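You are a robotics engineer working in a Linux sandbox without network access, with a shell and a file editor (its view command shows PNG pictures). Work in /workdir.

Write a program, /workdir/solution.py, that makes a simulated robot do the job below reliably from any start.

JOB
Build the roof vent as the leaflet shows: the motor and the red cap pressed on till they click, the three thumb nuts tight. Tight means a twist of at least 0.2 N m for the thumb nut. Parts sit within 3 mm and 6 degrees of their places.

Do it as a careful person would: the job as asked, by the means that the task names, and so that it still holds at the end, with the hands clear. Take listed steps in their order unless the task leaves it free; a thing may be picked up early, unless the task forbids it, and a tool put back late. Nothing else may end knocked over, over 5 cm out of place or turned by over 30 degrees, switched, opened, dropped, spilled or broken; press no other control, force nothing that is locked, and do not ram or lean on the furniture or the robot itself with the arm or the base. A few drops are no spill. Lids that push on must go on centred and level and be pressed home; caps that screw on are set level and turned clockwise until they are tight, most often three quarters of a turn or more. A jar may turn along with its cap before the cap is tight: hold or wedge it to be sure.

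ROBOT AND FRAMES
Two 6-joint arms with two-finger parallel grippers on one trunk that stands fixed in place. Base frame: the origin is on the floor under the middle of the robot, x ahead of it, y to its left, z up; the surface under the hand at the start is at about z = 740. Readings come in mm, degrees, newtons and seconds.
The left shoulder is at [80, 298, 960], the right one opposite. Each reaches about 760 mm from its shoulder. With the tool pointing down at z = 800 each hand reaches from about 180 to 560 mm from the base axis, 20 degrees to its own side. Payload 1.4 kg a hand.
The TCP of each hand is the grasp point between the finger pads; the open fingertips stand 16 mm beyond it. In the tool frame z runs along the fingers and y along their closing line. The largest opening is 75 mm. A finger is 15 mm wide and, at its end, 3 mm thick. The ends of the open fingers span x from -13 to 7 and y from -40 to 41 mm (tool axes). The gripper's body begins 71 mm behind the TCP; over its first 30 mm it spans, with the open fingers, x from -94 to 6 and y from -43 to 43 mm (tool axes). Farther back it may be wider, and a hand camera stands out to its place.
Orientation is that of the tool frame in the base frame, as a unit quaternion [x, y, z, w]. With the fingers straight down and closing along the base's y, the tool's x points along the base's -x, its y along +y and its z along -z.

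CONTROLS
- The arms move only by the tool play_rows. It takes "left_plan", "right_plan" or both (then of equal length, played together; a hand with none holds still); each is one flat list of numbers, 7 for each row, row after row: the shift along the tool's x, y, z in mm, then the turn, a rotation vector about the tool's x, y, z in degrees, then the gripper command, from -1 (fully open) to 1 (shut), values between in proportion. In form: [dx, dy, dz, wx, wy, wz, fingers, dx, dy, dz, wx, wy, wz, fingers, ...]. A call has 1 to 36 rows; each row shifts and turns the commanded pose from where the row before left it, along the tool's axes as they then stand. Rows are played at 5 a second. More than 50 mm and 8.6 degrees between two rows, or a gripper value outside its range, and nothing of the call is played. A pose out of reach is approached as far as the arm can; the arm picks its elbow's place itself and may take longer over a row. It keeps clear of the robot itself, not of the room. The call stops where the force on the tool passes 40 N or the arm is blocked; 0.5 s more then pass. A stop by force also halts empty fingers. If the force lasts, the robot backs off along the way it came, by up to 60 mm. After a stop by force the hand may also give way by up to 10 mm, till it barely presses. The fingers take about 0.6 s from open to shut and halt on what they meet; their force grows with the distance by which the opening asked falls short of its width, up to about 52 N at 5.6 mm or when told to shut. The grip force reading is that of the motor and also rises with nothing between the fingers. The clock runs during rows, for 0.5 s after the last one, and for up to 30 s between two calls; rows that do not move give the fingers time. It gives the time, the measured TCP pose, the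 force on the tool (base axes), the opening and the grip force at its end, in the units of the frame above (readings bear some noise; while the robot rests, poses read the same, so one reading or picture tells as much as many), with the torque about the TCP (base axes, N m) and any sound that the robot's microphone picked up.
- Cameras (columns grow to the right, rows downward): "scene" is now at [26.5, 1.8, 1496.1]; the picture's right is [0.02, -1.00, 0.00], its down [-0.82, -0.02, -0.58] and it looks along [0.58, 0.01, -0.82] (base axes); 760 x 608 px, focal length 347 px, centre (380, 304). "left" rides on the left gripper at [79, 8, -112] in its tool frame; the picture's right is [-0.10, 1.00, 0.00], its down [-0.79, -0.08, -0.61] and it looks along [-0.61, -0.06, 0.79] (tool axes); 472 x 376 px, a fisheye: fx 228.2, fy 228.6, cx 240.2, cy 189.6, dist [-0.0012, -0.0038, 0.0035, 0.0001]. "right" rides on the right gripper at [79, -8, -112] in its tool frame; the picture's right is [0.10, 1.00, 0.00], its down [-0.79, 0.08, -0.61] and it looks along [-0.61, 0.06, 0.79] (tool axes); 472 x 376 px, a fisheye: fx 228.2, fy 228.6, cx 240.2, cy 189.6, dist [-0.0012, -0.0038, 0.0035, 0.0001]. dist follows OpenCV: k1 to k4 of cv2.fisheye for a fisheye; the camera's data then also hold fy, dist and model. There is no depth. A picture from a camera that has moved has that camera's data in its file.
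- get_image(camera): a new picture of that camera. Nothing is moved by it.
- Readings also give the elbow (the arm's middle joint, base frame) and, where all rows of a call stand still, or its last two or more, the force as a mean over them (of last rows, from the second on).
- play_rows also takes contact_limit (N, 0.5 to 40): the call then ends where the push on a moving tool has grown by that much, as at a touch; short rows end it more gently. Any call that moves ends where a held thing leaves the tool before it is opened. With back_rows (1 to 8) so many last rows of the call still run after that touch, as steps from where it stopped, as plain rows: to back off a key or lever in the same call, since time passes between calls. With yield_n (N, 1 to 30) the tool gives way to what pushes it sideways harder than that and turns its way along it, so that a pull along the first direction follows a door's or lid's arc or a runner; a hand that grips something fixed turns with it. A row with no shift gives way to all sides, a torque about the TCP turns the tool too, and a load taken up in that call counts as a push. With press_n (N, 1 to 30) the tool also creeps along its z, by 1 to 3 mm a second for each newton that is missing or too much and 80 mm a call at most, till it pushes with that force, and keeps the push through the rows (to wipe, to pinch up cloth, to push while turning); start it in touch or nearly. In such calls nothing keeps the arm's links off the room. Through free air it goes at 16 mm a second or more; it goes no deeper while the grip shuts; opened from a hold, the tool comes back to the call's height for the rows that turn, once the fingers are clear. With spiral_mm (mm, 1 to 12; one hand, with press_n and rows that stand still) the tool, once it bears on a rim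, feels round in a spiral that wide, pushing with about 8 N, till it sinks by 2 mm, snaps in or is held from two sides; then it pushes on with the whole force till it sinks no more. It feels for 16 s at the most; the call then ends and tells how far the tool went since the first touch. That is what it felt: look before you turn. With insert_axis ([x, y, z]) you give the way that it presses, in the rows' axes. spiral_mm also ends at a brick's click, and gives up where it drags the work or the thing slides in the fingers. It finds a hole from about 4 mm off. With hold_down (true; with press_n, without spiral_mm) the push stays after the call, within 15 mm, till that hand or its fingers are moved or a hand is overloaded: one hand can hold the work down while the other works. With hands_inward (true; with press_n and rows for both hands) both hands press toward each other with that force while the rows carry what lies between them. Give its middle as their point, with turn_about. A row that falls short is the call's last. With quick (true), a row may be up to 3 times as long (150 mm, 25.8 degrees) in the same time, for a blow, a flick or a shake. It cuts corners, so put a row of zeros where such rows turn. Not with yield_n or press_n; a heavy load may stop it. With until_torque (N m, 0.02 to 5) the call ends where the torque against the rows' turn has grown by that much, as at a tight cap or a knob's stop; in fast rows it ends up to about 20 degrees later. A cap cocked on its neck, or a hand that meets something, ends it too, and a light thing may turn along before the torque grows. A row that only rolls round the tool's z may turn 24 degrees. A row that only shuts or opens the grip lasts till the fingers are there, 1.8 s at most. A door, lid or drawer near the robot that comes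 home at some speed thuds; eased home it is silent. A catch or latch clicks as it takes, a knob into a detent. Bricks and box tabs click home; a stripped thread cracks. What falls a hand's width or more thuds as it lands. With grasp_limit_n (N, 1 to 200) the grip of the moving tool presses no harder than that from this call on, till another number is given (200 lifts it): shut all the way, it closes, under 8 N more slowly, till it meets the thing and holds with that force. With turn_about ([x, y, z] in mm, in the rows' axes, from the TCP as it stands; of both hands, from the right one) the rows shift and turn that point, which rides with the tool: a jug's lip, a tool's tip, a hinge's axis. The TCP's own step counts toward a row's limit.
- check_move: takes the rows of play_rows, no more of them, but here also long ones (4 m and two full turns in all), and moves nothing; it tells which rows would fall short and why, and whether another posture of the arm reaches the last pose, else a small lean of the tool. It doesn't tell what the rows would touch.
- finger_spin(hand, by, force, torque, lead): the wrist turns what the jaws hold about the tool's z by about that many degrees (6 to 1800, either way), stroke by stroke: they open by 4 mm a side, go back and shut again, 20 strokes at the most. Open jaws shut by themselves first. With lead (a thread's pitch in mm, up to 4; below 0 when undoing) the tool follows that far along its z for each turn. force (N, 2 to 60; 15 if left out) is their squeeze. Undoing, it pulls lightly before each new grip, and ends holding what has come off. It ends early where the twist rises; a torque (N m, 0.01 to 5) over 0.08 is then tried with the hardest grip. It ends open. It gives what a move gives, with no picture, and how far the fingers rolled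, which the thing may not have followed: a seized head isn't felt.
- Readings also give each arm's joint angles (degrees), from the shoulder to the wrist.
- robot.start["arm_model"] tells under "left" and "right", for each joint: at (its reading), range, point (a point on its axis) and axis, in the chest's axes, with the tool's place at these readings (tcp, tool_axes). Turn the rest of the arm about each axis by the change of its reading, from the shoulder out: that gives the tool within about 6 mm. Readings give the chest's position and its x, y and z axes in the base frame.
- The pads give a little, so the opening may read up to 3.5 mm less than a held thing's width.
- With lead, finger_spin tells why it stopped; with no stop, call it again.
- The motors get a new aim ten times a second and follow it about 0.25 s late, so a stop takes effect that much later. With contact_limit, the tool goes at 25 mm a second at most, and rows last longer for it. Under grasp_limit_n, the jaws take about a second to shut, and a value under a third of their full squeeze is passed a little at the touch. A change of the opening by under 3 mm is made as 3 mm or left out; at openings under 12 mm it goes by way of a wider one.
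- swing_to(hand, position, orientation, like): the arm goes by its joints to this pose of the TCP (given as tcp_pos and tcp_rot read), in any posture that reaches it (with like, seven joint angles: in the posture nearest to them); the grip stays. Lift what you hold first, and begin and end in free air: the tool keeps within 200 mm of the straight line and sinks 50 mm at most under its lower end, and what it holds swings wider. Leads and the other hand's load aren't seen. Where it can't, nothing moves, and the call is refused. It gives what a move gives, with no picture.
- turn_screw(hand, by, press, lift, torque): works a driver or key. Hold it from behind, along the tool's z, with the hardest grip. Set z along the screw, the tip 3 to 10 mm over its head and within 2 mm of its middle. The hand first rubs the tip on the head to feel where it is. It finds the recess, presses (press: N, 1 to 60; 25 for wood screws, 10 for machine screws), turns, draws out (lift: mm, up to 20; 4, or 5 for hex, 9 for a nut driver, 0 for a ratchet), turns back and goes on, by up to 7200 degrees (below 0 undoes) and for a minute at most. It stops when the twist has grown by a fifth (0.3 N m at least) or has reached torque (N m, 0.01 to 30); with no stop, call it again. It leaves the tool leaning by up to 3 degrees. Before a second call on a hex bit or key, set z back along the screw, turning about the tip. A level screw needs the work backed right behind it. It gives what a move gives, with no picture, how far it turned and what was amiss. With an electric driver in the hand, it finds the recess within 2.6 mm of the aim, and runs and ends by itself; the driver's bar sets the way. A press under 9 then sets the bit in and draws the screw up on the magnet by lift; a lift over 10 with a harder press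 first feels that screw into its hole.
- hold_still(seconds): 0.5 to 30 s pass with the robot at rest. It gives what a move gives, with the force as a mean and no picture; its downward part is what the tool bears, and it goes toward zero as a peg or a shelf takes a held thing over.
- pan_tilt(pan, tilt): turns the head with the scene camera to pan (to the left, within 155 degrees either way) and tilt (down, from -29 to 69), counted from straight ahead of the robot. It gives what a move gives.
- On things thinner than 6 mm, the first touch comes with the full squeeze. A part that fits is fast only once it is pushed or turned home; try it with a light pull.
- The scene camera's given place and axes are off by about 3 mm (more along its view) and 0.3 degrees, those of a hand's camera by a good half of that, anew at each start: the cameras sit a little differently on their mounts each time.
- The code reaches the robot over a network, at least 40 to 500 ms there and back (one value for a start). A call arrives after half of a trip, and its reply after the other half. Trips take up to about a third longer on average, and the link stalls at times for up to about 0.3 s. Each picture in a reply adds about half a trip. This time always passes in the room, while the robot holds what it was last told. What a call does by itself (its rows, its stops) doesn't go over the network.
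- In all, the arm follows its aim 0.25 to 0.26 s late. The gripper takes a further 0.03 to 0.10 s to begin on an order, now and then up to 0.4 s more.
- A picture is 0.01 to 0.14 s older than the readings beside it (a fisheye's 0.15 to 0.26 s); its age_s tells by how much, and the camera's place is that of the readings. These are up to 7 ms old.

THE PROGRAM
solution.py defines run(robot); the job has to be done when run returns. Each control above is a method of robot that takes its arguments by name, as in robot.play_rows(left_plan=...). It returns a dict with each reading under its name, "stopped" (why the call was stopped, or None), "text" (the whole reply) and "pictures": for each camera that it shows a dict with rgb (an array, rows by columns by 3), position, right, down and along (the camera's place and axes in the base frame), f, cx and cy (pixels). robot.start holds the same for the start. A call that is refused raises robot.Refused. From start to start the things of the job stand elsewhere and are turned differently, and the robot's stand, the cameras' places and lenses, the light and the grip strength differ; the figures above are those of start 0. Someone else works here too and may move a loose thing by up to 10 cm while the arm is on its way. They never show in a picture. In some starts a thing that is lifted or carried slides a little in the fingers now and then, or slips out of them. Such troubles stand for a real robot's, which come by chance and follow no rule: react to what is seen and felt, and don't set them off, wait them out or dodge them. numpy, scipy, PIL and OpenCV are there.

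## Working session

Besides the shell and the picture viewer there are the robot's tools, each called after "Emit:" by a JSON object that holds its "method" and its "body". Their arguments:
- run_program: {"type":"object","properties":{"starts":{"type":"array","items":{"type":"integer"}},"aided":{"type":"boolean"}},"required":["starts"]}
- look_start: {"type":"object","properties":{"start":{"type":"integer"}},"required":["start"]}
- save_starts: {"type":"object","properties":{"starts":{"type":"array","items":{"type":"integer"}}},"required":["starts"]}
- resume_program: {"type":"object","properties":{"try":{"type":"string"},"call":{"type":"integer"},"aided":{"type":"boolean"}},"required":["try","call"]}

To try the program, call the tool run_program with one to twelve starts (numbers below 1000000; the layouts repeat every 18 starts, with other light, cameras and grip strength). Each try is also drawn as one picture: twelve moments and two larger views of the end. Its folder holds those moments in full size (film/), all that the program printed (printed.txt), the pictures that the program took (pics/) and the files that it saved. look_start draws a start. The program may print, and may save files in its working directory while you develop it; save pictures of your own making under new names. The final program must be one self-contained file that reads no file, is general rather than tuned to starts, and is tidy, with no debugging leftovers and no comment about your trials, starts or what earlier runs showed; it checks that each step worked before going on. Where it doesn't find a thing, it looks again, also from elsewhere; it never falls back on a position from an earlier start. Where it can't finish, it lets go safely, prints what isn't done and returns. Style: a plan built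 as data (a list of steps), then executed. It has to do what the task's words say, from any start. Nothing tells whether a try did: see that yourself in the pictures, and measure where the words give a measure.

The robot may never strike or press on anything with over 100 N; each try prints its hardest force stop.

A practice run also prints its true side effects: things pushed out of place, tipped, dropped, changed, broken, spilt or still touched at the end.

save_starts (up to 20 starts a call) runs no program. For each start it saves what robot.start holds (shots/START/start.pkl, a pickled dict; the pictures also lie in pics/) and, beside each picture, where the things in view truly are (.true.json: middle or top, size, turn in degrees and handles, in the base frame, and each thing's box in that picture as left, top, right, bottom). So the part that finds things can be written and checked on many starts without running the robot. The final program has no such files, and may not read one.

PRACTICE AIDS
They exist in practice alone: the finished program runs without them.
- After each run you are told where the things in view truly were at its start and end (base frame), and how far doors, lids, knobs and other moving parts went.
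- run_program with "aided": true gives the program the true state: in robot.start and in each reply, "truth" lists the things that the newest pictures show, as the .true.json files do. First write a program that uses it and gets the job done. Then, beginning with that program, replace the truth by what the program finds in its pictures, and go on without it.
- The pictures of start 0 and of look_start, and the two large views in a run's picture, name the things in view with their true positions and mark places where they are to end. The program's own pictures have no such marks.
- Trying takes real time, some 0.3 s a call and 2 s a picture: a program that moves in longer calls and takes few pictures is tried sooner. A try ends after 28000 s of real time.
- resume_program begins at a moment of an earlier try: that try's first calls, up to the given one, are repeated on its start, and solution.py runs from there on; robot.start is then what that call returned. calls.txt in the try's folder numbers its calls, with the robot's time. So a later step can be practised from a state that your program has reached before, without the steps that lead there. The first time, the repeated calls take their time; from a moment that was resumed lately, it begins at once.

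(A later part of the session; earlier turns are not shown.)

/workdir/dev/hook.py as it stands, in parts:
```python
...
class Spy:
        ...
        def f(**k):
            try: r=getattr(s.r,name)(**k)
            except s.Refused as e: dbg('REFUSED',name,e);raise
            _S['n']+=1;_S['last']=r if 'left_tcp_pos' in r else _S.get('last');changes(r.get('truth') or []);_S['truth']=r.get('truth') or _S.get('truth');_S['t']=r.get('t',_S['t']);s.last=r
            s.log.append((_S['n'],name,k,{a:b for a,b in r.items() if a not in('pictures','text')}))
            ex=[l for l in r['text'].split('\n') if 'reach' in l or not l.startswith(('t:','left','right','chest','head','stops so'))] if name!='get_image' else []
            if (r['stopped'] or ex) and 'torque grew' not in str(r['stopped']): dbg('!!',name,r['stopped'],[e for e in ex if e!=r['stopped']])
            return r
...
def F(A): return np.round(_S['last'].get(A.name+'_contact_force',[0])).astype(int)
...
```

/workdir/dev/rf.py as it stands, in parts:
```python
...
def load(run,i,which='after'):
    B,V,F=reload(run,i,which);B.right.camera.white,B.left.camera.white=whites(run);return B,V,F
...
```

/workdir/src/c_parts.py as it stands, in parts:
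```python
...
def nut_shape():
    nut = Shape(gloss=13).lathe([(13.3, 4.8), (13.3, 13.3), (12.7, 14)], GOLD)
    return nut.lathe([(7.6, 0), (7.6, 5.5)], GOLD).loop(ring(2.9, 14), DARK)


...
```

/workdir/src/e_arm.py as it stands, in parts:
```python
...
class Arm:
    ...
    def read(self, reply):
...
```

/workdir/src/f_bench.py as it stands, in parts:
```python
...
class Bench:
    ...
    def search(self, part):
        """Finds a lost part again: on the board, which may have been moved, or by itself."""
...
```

```bash
cd /workdir && sed -i 's/    return nut.lathe(\[(7.6, 0), (7.6, 5.5)\], GOLD).loop(ring(2.9, 14), DARK)/    return nut.lathe([(7.6, 0), (7.6, 5.5)], GOLD).loop(ring(2.9, 14), DARK).brow(13.1, 14.3, GOLD)/' src/c_parts.py && cat > dev/t1.py <<'E'
import re,glob,pickle,numpy as np
for run in sorted(glob.glob('/workdir/runs/028_*')):
    C={c[0]:c for c in pickle.load(open(run+'/calls.pkl','rb'))}
    for part in open(run+'/debug.txt').read().split(' STEP ')[9:]:
        S=[]
        for l in part.split('\n'):
            m=re.search(r'\[(\d+)\] STROKE .* grip (\S+) T (\S+) F.* nut (\S+) TRUE.* y(\S+) t\S+ f(\S+)',l)
            if m:
                c=C[int(m[1])];st=c[3]['stopped'] or '';S.append((float(m[2]),float(m[3]),float(m[5]),float(m[6]),'!' if 'torque' in st else 'L' if 'left the' in st else 'B' if st else '','l' if 'left_plan' in c[2] else 'r'))
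        if not S: continue
        yf=S[-1][2];k=next(i for i,s in enumerate(S) if s[3]<=110 and abs((s[2]-yf+180)%360-180)<22)
        free=S[:k];T=np.array([s[1] for s in free if not s[4]])
        print(run[-3:],part[4],S[-1][5],f'free {k} T {np.median(T):.2f}..{T.max():.2f} stops',''.join(s[4] for s in free),'| tight',' '.join(f"{s[2]-yf:.0f}{s[4]}:{s[1]*100:.0f}{'h' if s[0]>46 else ''}" for s in S[k:k+9]))
E
python dev/t1.py
```

```text
124 0 l free 37 T 0.08..0.24 stops !! | tight 13:24 1:65h 0L:-5 0!:10h 0!:13h
124 1 l free 23 T 0.07..0.11 stops ! | tight 8:28h 0:61h 0!:-17h 0!:11h
124 2 l free 26 T 0.06..0.15 stops L | tight 2:66h 1:53h 0:51h 0!:-15h 0!:-24h
125 0 l free 34 T 0.09..0.14 stops  | tight 6:29h 5:22h 4:34h 4:34h 3:37h 3:36h 2:37h 2L:-1 2!:-19h
125 1 l free 22 T 0.08..0.12 stops ! | tight 17:13h 1!:-30h 0!:-23h
125 2 l free 22 T 0.08..0.11 stops  | tight 0:32h 0!:13h 0!:9h
126 0 l free 42 T 0.08..0.13 stops  | tight 20L:5 2:7 1!:-2 0!:-6
126 1 l free 22 T 0.07..0.10 stops  | tight 5:26 4:26 3:31 2:33 0!:-10 0!:-2
126 2 r free 23 T 0.07..0.22 stops  | tight 14:25 13:24 11:24 10!:-1 9:35 8:39 8:40 7:51 7L:9
128 0 l free 36 T 0.09..0.12 stops ! | tight 1:64h 1!:-2h 0!:12h
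128 1 l free 22 T 0.06..0.11 stops ! | tight 17:26 6!:-23 0!:-29
128 2 l free 23 T 0.07..0.10 stops !! | tight 11:32 2L:9 2!:-20h 1:36h 1!:-19h 0!:-2h
129 0 l free 64 T 0.10..0.41 stops LLL | tight 0:17 0:42 0!:-28 0:43 0:42 0!:-29 0:42 0!:-21 0!:-27
129 1 l free 22 T 0.09..0.11 stops  | tight 2:17 1!:-19 0!:-24
129 2 l free 22 T 0.08..0.12 stops  | tight 9:25 8:33 7:32 2:43 1:34 0:55 0!:-23 0!:-11
130 0 l free 35 T 0.09..0.18 stops  | tight 6!:-30h 0!:-31h
130 1 l free 23 T 0.08..0.12 stops !! | tight 17:37 4:32 1!:-29h 0!:-9h
130 2 l free 23 T 0.08..0.14 stops  | tight 8L:-2 4!:-20 0!:-35h
131 0 l free 46 T 0.08..0.11 stops  | tight 19:35h 11:22h 8:27h 8:7h 7:23h 4:34h 3:18h 2:39h 2:36h
131 1 l free 22 T 0.08..0.10 stops  | tight 0!:-17 0!:-12
131 2 l free 22 T 0.06..0.10 stops  | tight 16:12 14:19 6:43h 4:31h 3:48h 3!:11h 2:53h 1:45h 1!:-14h
132 0 r free 44 T 0.09..0.14 stops  | tight 6:29 4!:-13 4:27 3L:0 3:25 3:3 2:19 2:16 0!:-10h
132 1 l free 22 T 0.07..0.12 stops !! | tight 8:11 1:29 0!:-16 0!:9h
132 2 r free 23 T 0.07..0.11 stops !! | tight 16:36 16!:7 15L:7 14:34 4:67h 4!:-14h 2:55h 2:68h 1!:-26h
133 0 l free 45 T 0.09..0.14 stops L | tight 3:38h 3!:-19h 3L:6 2L:9 2L:2 1:39h 1!:-23h 0:35h 0!:-11h
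133 1 l free 25 T 0.08..0.13 stops !L | tight 12:43h 11:36h 10:52h 10!:-30h 9:59h 8:58h 8!:17h 7:54h 6:52h
133 2 r free 31 T 0.08..0.11 stops L | tight -356:45h -356!:-25h -359:52h -359!:-3h 0!:-17h
134 0 l free 34 T 0.09..0.20 stops  | tight 5:56h 3:49h 0:36h 0:26h 0!:-46h 0!:-31h
134 1 l free 22 T 0.08..0.12 stops  | tight 1!:-18 0!:-35
134 2 l free 21 T 0.08..0.11 stops  | tight 21:8 2!:-34h 0!:-27
135 0 r free 31 T 0.09..0.14 stops ! | tight 10:21h 9:19h 8:24h 6:28h 6:31h 6!:-28h 5:38h 4:31h 4:37h
```

```bash
cd /workdir && python - <<'E'
import re,glob,pickle,numpy as np
for run in sorted(glob.glob('/workdir/runs/028_*')):
    C={c[0]:c for c in pickle.load(open(run+'/calls.pkl','rb'))}
    for part in open(run+'/debug.txt').read().split(' STEP ')[9:10]:
        S=[]
        for l in part.split('\n'):
            m=re.search(r'\[(\d+)\] STROKE None.* z (\S+) nut .* f(\S+)',l)
            if m:
                c=C[int(m[1])];h='left' if 'left_plan' in c[2] else 'right';S.append((c[3][h+'_joint angles'][3],float(m[2])-float(m[3])-20,h[0]))
        if S: print(run[-3:],' '.join(f'{h}{e:.0f}:{z:.0f}' for e,z,h in S[:16]))
E
```

```text
124 l38:-3 l40:-4 l39:-1 l40:-2 l40:-0 l40:-5 l40:-0 l39:0 l40:0 l40:1 l41:-3 l40:-5 l41:-1 l39:-4 l39:-4 l39:-4
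125 l37:-2 l36:1 l39:-8 l37:-4 l38:-1 l37:-3 l35:0 l35:-4 l37:-5 l34:-4 l37:-1 l37:-7 l37:-4 l38:-1 l36:-1 l37:-6
126 l37:0 l37:-1 l36:-0 l37:-5 l38:0 l37:-6 l36:0 l38:-1 l39:-2 l39:-1 l39:-0 l38:-10 l37:3 l38:-2 l39:0 l39:-0
128 l40:-6 l40:-2 l38:-6 l40:-5 l39:-4 l40:-4 l40:-6 l38:-3 l39:-2 l38:-2 l40:-4 l39:-4 l39:-5 l40:-2 l40:-2 l39:-4
129 l42:-10 l41:-6 l42:-4 l41:-0 l42:-5 l41:-5 l41:-12 l41:-5 l42:-8 l41:-3 l41:-6 l40:-6 l40:-5 l41:-5 l41:-9 l41:-4
130 l39:-2 l38:-0 l38:-5 l38:-6 l39:-4 l37:-2 l38:-3 l40:-10 l38:-1 l39:-1 l38:-10 l40:-1 l40:-1 l40:-2 l40:-6 l38:-1
131 l39:-1 l40:-2 l40:-2 l40:-0 l39:1 l40:-4 l40:-1 l41:-1 l40:-1 l40:-1 l40:-0 l38:1 l41:-0 l40:-1 l40:-3 l40:-2
132 r38:-2 r37:-3 r36:0 r37:-2 r39:1 r37:-1 r38:-1 r39:-1 r40:-2 r40:-1 r39:-1 r38:-0 r40:-2 r37:0 r38:-2 r38:-3
133 l34:-0 l34:4 l34:2 l34:5 l35:-3 l35:-1 l33:-1 l35:-4 l34:-4 l34:4 l33:4 l33:-2 l36:-2 l36:-2 l36:0 l36:-4
134 l36:-6 l38:-4 l38:-0 l38:-1 l38:-2 l38:-3 l39:-2 l40:-1 l37:-1 l37:-3 l37:-2 l37:-2 l38:-1 l39:-1 l37:-2 l39:-2
135 l37:6 l37:-1 l38:13 l35:21 l37:1 l35:-1 l38:12 l37:14 l39:0 l38:-4 l39:-3 l37:3 l39:8 l36:15 l37:7 l38:11
```

```bash
cd /workdir; wc -l src/*.py; cat src/a_math.py src/e_arm.py
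```

```text
  135 src/a_math.py
  178 src/b_shape.py
  115 src/c_parts.py
  218 src/d_vision.py
  262 src/e_arm.py
  264 src/f_bench.py
  402 src/g_skills.py
   35 src/h_plan.py
 1609 total
"""Builds the roof vent: motor, fan wheel, cap, fly screen, sleeves, dome and thumb nuts.

The cameras find the parts and the hands by fitting outlines of known shapes to the edges in
their pictures. The arms lean their tools to reach the vent, and are set to a fraction of a
millimetre with short pulses against their joints' friction. Units: mm and degrees.
"""
import contextlib
import itertools
from dataclasses import dataclass

import cv2
import numpy as np
from scipy.ndimage import gaussian_filter1d
from scipy.spatial import ConvexHull, cKDTree
from scipy.spatial.transform import Rotation

TABLE = 740.0
UP = np.array([0.0, 0.0, 1.0])
EYE3 = np.eye(3)
norm = np.linalg.norm


class Trouble(Exception):
    """A step did not work out."""


class Lost(Trouble):
    """A part is not where it should be."""


# ---------------------------------------------------------------- geometry

def rot(w):
    """Rotation matrix of a rotation vector."""
    return cv2.Rodrigues(np.radians(np.asarray(w, float)))[0]


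def rotvec(R):
    return Rotation.from_matrix(R).as_rotvec(degrees=True)


def rot_z(a):
    return rot([0, 0, a])


def unit(v):
    return v / (norm(v, axis=-1, keepdims=True) + 1e-12)


def heading(v):
    return np.degrees(np.arctan2(v[1], v[0]))


def flat(a):
    """Level unit vector with this heading."""
    return rot_z(a)[:, 0]


def wrap(a, period=360):
    return (a + period / 2) % period - period / 2


def onto(a, b=UP):
    """The least turn that takes the direction a to b."""
    return rot(unit(np.cross(a, b)) * np.degrees(np.arccos(np.clip(a @ b, -1, 1))))


def leaning(az, lean):
    """Tool axes with level jaws, the fingers leaning from straight down toward heading az."""
    return rot_z(az) @ rot([0, -lean, 0]) @ np.diag([-1.0, 1.0, -1.0])


def facing(R):
    """The heading of a tool with these axes."""
    return heading(R[:, 1]) - 90


class Chain:
    """Kinematics of one arm (six joints, from the shoulder out)."""
    LOW = np.array([-148.0, -88, 2, -88, 2, -118])
    HIGH = np.array([173.0, 118, 175, 88, 178, 118])
    ZERO = np.array([0.0, 0, 90, 0, 90, 0])
    TOOL = np.array([[0.0, 0, 1], [0, 1, 0], [-1, 0, 0]])

    def __init__(self, side):
        self.side, y = side, 300.0 * side
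        self.points = np.array([[60, y, 919], [80, y, 960], [80, y, 1224], [325, y, 1284],
                                [399, y, 1324], [434.3, y, 1284]])
        self.axes = np.array([[0.0, 0, -side], [0, 1, 0], [0, 1, 0], [0, 1, 0], [0, 0, side], [-side, 0, 0]])
        self.tcp = np.array([565.3, y, 1240])

    def links(self, q):
        """TCP, tool axes, and each joint's place and axis."""
        R, t, points, axes = EYE3, np.zeros(3), [], []
        for axis, point, angle in zip(self.axes, self.points, q - self.ZERO):
            points.append(R @ point + t)
            axes.append(R @ axis)
            turn = rot(axis * angle)
            R, t = R @ turn, t + R @ (point - turn @ point)
        return R @ self.tcp + t, R @ self.TOOL, np.array(points), np.array(axes)

    def fk(self, q):
        return self.links(q)[:2]

    def jacobian(self, q, at=None):
        """Shift of a point (the TCP by default) and turn of the tool for a degree of each joint."""
        p, _, points, axes = self.links(q)
        return np.vstack([np.radians(np.cross(axes, (p if at is None else at) - points)).T, axes.T])

    def ik(self, p, R):
        """Joint angles with the elbow up, or None where the pose is too far away."""
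        wrist = p - 44 * R[:, 0] - 166.3 * R[:, 2] - [*self.points[0, :2], 960]
        az = heading(wrist)
        M = rot_z(-az) @ R
        yaw = np.degrees(np.arcsin(np.clip(M[1, 2], -1, 1)))
        pitch = np.arctan2(-M[2, 2], M[0, 2])
        rest = (rot([0, np.degrees(pitch), 0]) @ rot_z(yaw)).T @ M @ self.TOOL.T
        r = norm(wrist[:2]) - 20 - 74 * np.cos(pitch)
        h = wrist[2] + 74 * np.sin(pitch)
        upper, fore = 264, np.hypot(245, 60)
        c = (r * r + h * h - upper ** 2 - fore ** 2) / (2 * upper * fore)
        if abs(c) > 1:
            return None
        bend = np.arccos(c)
        shoulder = np.degrees(np.arctan2(r, h) - np.arctan2(fore * np.sin(bend), upper + fore * c))
        elbow = np.degrees(bend + np.arctan2(60, 245))
        return np.array([-self.side * az, shoulder, elbow, np.degrees(pitch) - shoulder - elbow + 90,
                         90 + self.side * yaw, -self.side * heading(rest[1:, 1])])

    def room(self, q):
        """Degrees to the nearest joint limit; what the arm can still stretch counts likewise."""
        if q is None:
            return -99.0
        stretch = max(q[2] - 13.8, 0) ** 2 / 50
        return min((q - self.LOW).min(), (self.HIGH - q).min(), (stretch - 5) / 1.5)
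# ---------------------------------------------------------------- arms

REST = np.array([287, 272, 1006])      # where a hand rests; there its TCP is read truest


class Arm:
    """One arm: its readings, its calibration, its hand and camera, and its moves.

    Joint angles q are always as read; poses are the true ones, as far as the calibration knows.
    """
    # Spread of the calibration's terms: joint offsets, sag, gearing, slack, then shifts of shoulder and tool.
    SLACK = np.array([.12, .1, .12, .15, .25, .25])
    SPREAD = np.r_[.5, 1.2, 1.2, 3, 1.7, 2.5, 1, 1, 1, [.15] * 6, SLACK, 20, 20, 20, 1, 1, 1]
    STIFFNESS = np.radians([80, 80, 80, 10, 10, 10]) * 1000   # N mm per degree
    FRICTION = np.array([[.5, .44, 1.15, 1.5, .9, .92], [.62, .44, 1.3, 1.8, 1.12, 1.02]])   # degrees, forward and back
    DRAG = np.array([0, 0, 0, .44, .44, .44])   # rows by which the wrist trails the arm
    PULSE_START = np.array([1.2, 1.55, 1.5, 1.25, 1.45, 1.3])
    PULSE_GAIN = np.array([.45, .85, .8, .55, .5, .5])
    PULSE_NOISE = np.array([.07, .12, .14, .12, .08, .08])

    def __init__(self, robot, name, pair):
        self.robot, self.name, self.pair, self.side = robot, name, pair, 1 if name == 'left' else -1
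        self.chain = Chain(self.side)
        self.terms, self.covariance = np.zeros(len(self.SPREAD)), np.diag(self.SPREAD ** 2)
        H = self.sensitivity(self.chain.ik(REST * [1, self.side, 1], leaning(0, 0)))[:3]
        self.covariance -= self.covariance @ H.T @ np.linalg.solve(H @ self.covariance @ H.T + 4 ** 2 * EYE3, H @ self.covariance)
        self.extra_lead, self.extra_kick = np.zeros((2, 6)), np.zeros((2, 6))
        self.hand = Node(PALM)
        self.fingers = [Node(shape, parent=self.hand) for shape in FINGERS.values()]
        self.q, self.opening, self.held, self.adrift, self.clicked = None, 75.0, None, False, False
        self.read(robot.start)
        self.aim = p, R = self.chain.fk(self.q)
        picture = robot.start['pictures'][name]
        self.mount = (picture['position'] - p) @ R      # where the readings have the camera
        self.camera = Camera(None, self.mount, R.T @ axes_of(picture), self.hand)

    # ---- readings and calibration

    def read(self, reply):
        self.readings = {key: reply[f'{self.name}_{key}'] for key in ('tcp_pos', 'tcp_rot', 'joint angles', 'finger_gap')}
        get = lambda key: np.array(self.readings[key], float)
        q = np.delete(get('joint angles'), 2)
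        p, R = self.chain.fk(q)
        miss = np.r_[get('tcp_pos') - p, rotvec(Rotation.from_quat(get('tcp_rot')).as_matrix() @ R.T)]
        J = self.chain.jacobian(q)
        q = q + np.linalg.solve(J.T @ J + 3 * np.eye(6), J.T @ miss)
        if self.q is not None:
            keep = np.ones(len(self.terms))
            keep[15:21] = np.exp(-abs(q - self.q) / 4 - .02)
            self.terms = self.terms * keep
            self.covariance = self.covariance * np.outer(keep, keep) + np.diag((1 - keep ** 2) * self.SPREAD ** 2)
        self.q, self.gap = q, float(get('finger_gap'))
        self.hand.put(*self.pose(q))
        for finger, side in zip(self.fingers, FINGERS):
            finger.p = np.array([0, side * self.gap / 2, 0])

    def joint_errors(self, q):
        """What each of the calibration's joint terms adds to each joint's angle."""
        p, R = self.chain.fk(q)
        load = self.chain.jacobian(q, p - 110 * R[:, 2])[2] / [1, 7.5, 4.5, 1.5, 1, 1]
        return np.hstack([np.eye(6), np.diag(load)[:, 1:4], np.diag(q - [20, 40, 75, 40, 90, 0]) / 30, np.eye(6)])

    def pose(self, q):
        p, R = self.chain.fk(q + self.joint_errors(q) @ self.terms[:21])
        return p + self.terms[21:24] + R @ self.terms[24:], R

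    def solve(self, p, R):
        """Joint angles for a pose, or None."""
        q = true = self.chain.ik(p - self.terms[21:24] - R @ self.terms[24:], R)
        for _ in range(0 if true is None else 2):
            q = true - self.joint_errors(q) @ self.terms[:21]
        return q

    def room(self, p, R):
        return self.chain.room(self.solve(p, R))

    def sensitivity(self, q):
        errors = self.joint_errors(q)
        shifts = np.vstack([np.hstack([EYE3, self.pose(q)[1]]), np.zeros((3, 6))])
        return np.hstack([self.chain.jacobian(q + errors @ self.terms[:21]) @ errors, shifts])

    def doubt(self):
        """The ways in which the hand's pose may be off."""
        H = self.sensitivity(self.q)
        return np.linalg.cholesky(H @ self.covariance @ H.T)

    def learn(self, spread):
        """Updates the calibration (a Kalman filter) so that it gives the pose to which the hand was just fitted."""
        H = self.sensitivity(self.q)
        before = H @ self.covariance @ H.T
        gain = self.covariance @ H.T @ np.linalg.inv(before)
        self.covariance = self.covariance + gain @ (spread - before) @ gain.T
        for _ in range(3):
            p, R = self.pose(self.q)
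            self.terms = self.terms + gain @ np.r_[self.hand.p - p, rotvec(self.hand.R @ R.T)]

    def picture(self):
        """A view from the hand; it is taken again if the arm has crept since it was last read."""
        for _ in range(3):
            picture, (p, R) = self.robot.get_image(camera=self.name)['pictures'][self.name], self.chain.fk(self.q)
            if norm(p + R @ self.mount - picture['position']) < 1.6:
                break
            self.read(self.robot.hold_still(seconds=.5))
        return View(picture, self.camera)

    # ---- moves

    def strain(self, q, force):
        """How far the joints' commands must lie beyond them for the tool to push with this force."""
        return np.degrees(force @ self.chain.jacobian(q)[:3]) / self.STIFFNESS

    def lead(self, q, way):
        """How far the commands must run ahead of the joints, against friction, to move them this way."""
        p, R = self.chain.fk(q)
        friction = self.FRICTION + self.extra_lead
        friction[:, 1] -= self.chain.jacobian(q, p - 110 * R[:, 2])[2, 1] * np.array([.143, .235])
        return np.clip(way, -1, 1) * np.where(way > 0, *friction)

    def play(self, commands, openings=None, touch=False, **options):
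        """Commands these joint angles (and finger gaps), one row each, or more where a row would be too long.

        Tells why the rows were stopped, if they were; unless a touch is expected, that is trouble.
        """
        if self.adrift:
            self.settle()
        rows, limit, stopped = [], 3 if options.get('quick') else 1, None
        load = 0 if self.held is None else self.held.kind.weight
        for q, opening in zip(commands, [self.opening] * len(commands) if openings is None else openings):
            (p0, R0), (p1, R1) = self.aim, self.chain.fk(q + self.strain(q, load * UP))
            turn = rotvec(R0.T @ R1)
            n = int(max(norm(p1 - p0) / 48, norm(turn) / 8.4) / limit) + 1
            rows += [[*(p1 - p0) @ R0 @ rot(turn * k / n) / n, *turn / n, 1 - opening / 37.5] for k in range(n)]
            self.aim, self.opening = (p1, R1), opening
        while rows and not stopped:
            self.adrift = True
            reply = self.robot.play_rows(**{f'{self.name}_plan': np.ravel(rows[:36]).tolist()}, **options)
            stopped, rows = reply['stopped'] or ('out of reach' if 'out of reach' in reply['text'] else None), rows[36:]
            self.adrift, self.clicked = bool(stopped), self.clicked or 'snap' in (reply.get('heard') or '')
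            for arm in self.pair:
                arm.read(reply)
        if self.held is not None and self.gap < max(self.held.kind.width - 8, .6):
            part, self.held = self.held, None
            part.attach(None)
            raise Lost(f'the {part.kind.name} slipped out of the fingers')
        if stopped and not touch:
            raise Trouble(f'the {self.name} arm was stopped ({stopped})')
        return stopped

    def settle(self):
        """Makes the present pose the commanded one, after rows that were stopped or fell short."""
        self.aim = self.chain.fk(self.q)
        with contextlib.suppress(self.robot.Refused):
            self.read(self.robot.swing_to(hand=self.name, position=self.readings['tcp_pos'],
                                          orientation=self.readings['tcp_rot'], like=self.readings['joint angles']))
            self.adrift = False

    def course(self, waypoints, step):
        """Joint angles along the waypoints, at most step apart at the TCP, slowing down toward the end."""
        qs = np.array([self.q, *waypoints])
        lengths = [max(norm(move[:3]), 6 * norm(move[3:]), 4 * abs(b - a).max(), 1e-6)
                   for a, b in zip(qs, qs[1:]) for move in [self.chain.jacobian((a + b) / 2) @ (b - a)]]
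        marks, left = np.r_[0, np.cumsum(lengths)], [0.0]
        while left[-1] < marks[-1]:
            left.append(left[-1] + min(step, 5 + .6 * left[-1], 10 + .5 * max(marks[-1] - left[-1], 0)))
        at = marks[-1] * (1 - np.array(left[::-1]) / left[-1])
        return np.stack([np.interp(at, marks, column) for column in qs.T], 1)

    def chase(self, qs, press=0):
        """Commands that take the joints from the first of these angles through the others, a row each."""
        steps = np.diff(qs, axis=0)
        way = np.sign(steps) * (np.ptp(qs, axis=0) > .25)
        speeds = (np.vstack([0 * steps[:1], steps]) + np.vstack([steps, 0 * steps[:1]])) / 2
        return [q + self.lead(q, w) + self.DRAG * speed + self.strain(q, -press * UP)
                for q, w, speed in zip(qs, [.8 * way[0], *way], speeds)] + [qs[-1] + self.lead(qs[-1], way[-1])]

    def move(self, waypoints, step=40, opening=None, touch=False):
        """Goes through joint waypoints, and learns from where it ends how far the commands must lead."""
        qs = self.course(waypoints, step)
        way, commands = np.sign(qs[-1] - qs[-2]), self.chase(qs) + [qs[-1]]
        self.play(commands, None if opening is None else [opening] * len(commands), touch)
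        if not touch:
            short = (qs[-1] - self.q) * way
            telling = (abs(qs[-1] - qs[max(len(qs) - 5, 0)]) > 1.5) & (abs(short) < 1.2)
            self.extra_lead[(way < 0).astype(int), range(6)] += .2 * short * telling
            self.extra_lead = self.extra_lead.clip(-.4 * self.FRICTION.max(0) - .2, .8)

    def path(self, poses):
        qs = [self.solve(p, R) for p, R in poses]
        if min(map(self.chain.room, qs)) < min(-1, self.chain.room(self.q) - .5):
            raise Trouble(f'the {self.name} arm cannot reach there')
        return qs

    def line(self, p, R, start=None):
        """Joint waypoints along the straight line to a pose."""
        p0, R0 = start or self.hand.pose()
        turn = rotvec(R @ R0.T)
        n = int(max(norm(p - p0) / 20, norm(turn) / 6)) + 1
        return self.path((p0 + (p - p0) * k / n, rot(turn * k / n) @ R0) for k in range(1, n + 1))

    def go(self, p, R, step=15, **options):
        self.move(self.line(p, R), step, **options)

    def lift(self, height, back=0, touch=False):
        self.go(self.hand.p + height * UP - back * flat(facing(self.hand.R)), self.hand.R, 9, touch=touch)

    def pulse(self, change):
        """Jogs the joints by about so much: a short kick past their friction, then back to rest."""
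        q, back = self.q, (change < 0).astype(int)
        kick = self.PULSE_START * self.lead(q, np.sign(change)) + np.sign(change) * self.extra_kick[back, range(6)] + change / self.PULSE_GAIN
        self.play([q + kick, q + change], quick=True)
        short = (q + change - self.q) * np.sign(change)
        self.extra_kick[back, range(6)] += .6 * np.clip(short, -.5, .5) + .12 * (short > .8 * abs(change))
        self.extra_kick = self.extra_kick.clip(-.8, 1.2)

    def trim(self, p, R, at=None, tolerance=1.0, weights=(1, 1, .6, .6, .6, .3), tries=8):
        """Jogs the hand to a pose, judged at a point that rides with it; tells whether it got within the tolerance."""
        self.path([(p, R)])
        at, weights = self.hand.local(self.hand.p if at is None else at), np.array(weights)
        for left in range(tries, -1, -1):
            point = self.hand.world(at)
            miss = weights * np.r_[p + R @ at - point, rotvec(R @ self.hand.R.T)]
            if norm(miss) < tolerance or not left:
                return norm(miss) < tolerance
            J = weights[:, None] * self.chain.jacobian(self.q, self.chain.fk(self.q)[0] + point - self.hand.p)
            plans = []
            for used in np.array(list(itertools.product((0, 1), repeat=6))[1:]):
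                change = np.linalg.solve((J * used).T @ (J * used) + .3 * np.eye(6), (J * used).T @ miss)
                noise = norm(J * used * (self.PULSE_NOISE + .15 * abs(change)))
                plans.append((np.hypot(norm(miss - J @ change), noise), change))
            change = min(plans, key=lambda plan: plan[0])[1]
            if self.chain.room(self.q + change) < min(1, self.chain.room(self.q)):
                return False
            self.pulse(change / max(1, abs(change).max() / 1.5))

    def dip(self, depth):
        """Lowers the hand (or lifts it) by the shoulder alone, which keeps the other joints where they are."""
        change = np.eye(6)[1] * depth / -self.chain.jacobian(self.q)[2, 1]
        lead = self.q + self.lead(self.q, np.sign(change))
        self.play([lead + k * change for k in (0, .25, .5, .75, 1, 1)] + [self.q + change], touch=True)

    def drift(self):
        """How far the hand moves to the side for each millimetre of a dip."""
        way = self.chain.jacobian(self.q)[:3, 1]
        return way / -way[2] + UP

    def push(self, force):
        """Presses straight down with about this force, and eases off."""
        strain = self.strain(self.q, -force * UP)
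        strain[3:] = strain[3:].clip(-5, 5)
        strain += self.lead(self.q, np.eye(6)[1])
        self.play([self.q + k * strain for k in (.3, .55, .8, 1, 1, 1, .5, 0)], touch=True)

    def wiggle(self, force=3):
        """Presses down lightly while a growing push to the side goes round, so that a held part finds its hole."""
        lead = self.q + self.lead(self.q, np.eye(6)[1])
        pushes = [(1.5 + k / 8.5) * flat(60 * k) - force * min(1, (k + 1) / 4) * UP for k in range(18)]
        self.play([lead + self.strain(self.q, push) for push in (0 * UP, *pushes, -force * UP, -force * UP)], touch=True)

    def jaws(self, opening, squeeze=200, rows=3):
        """Opens or shuts the fingers, with the arm at ease."""
        self.play([self.q] * rows, [opening] * rows, touch=True, grasp_limit_n=squeeze)
```

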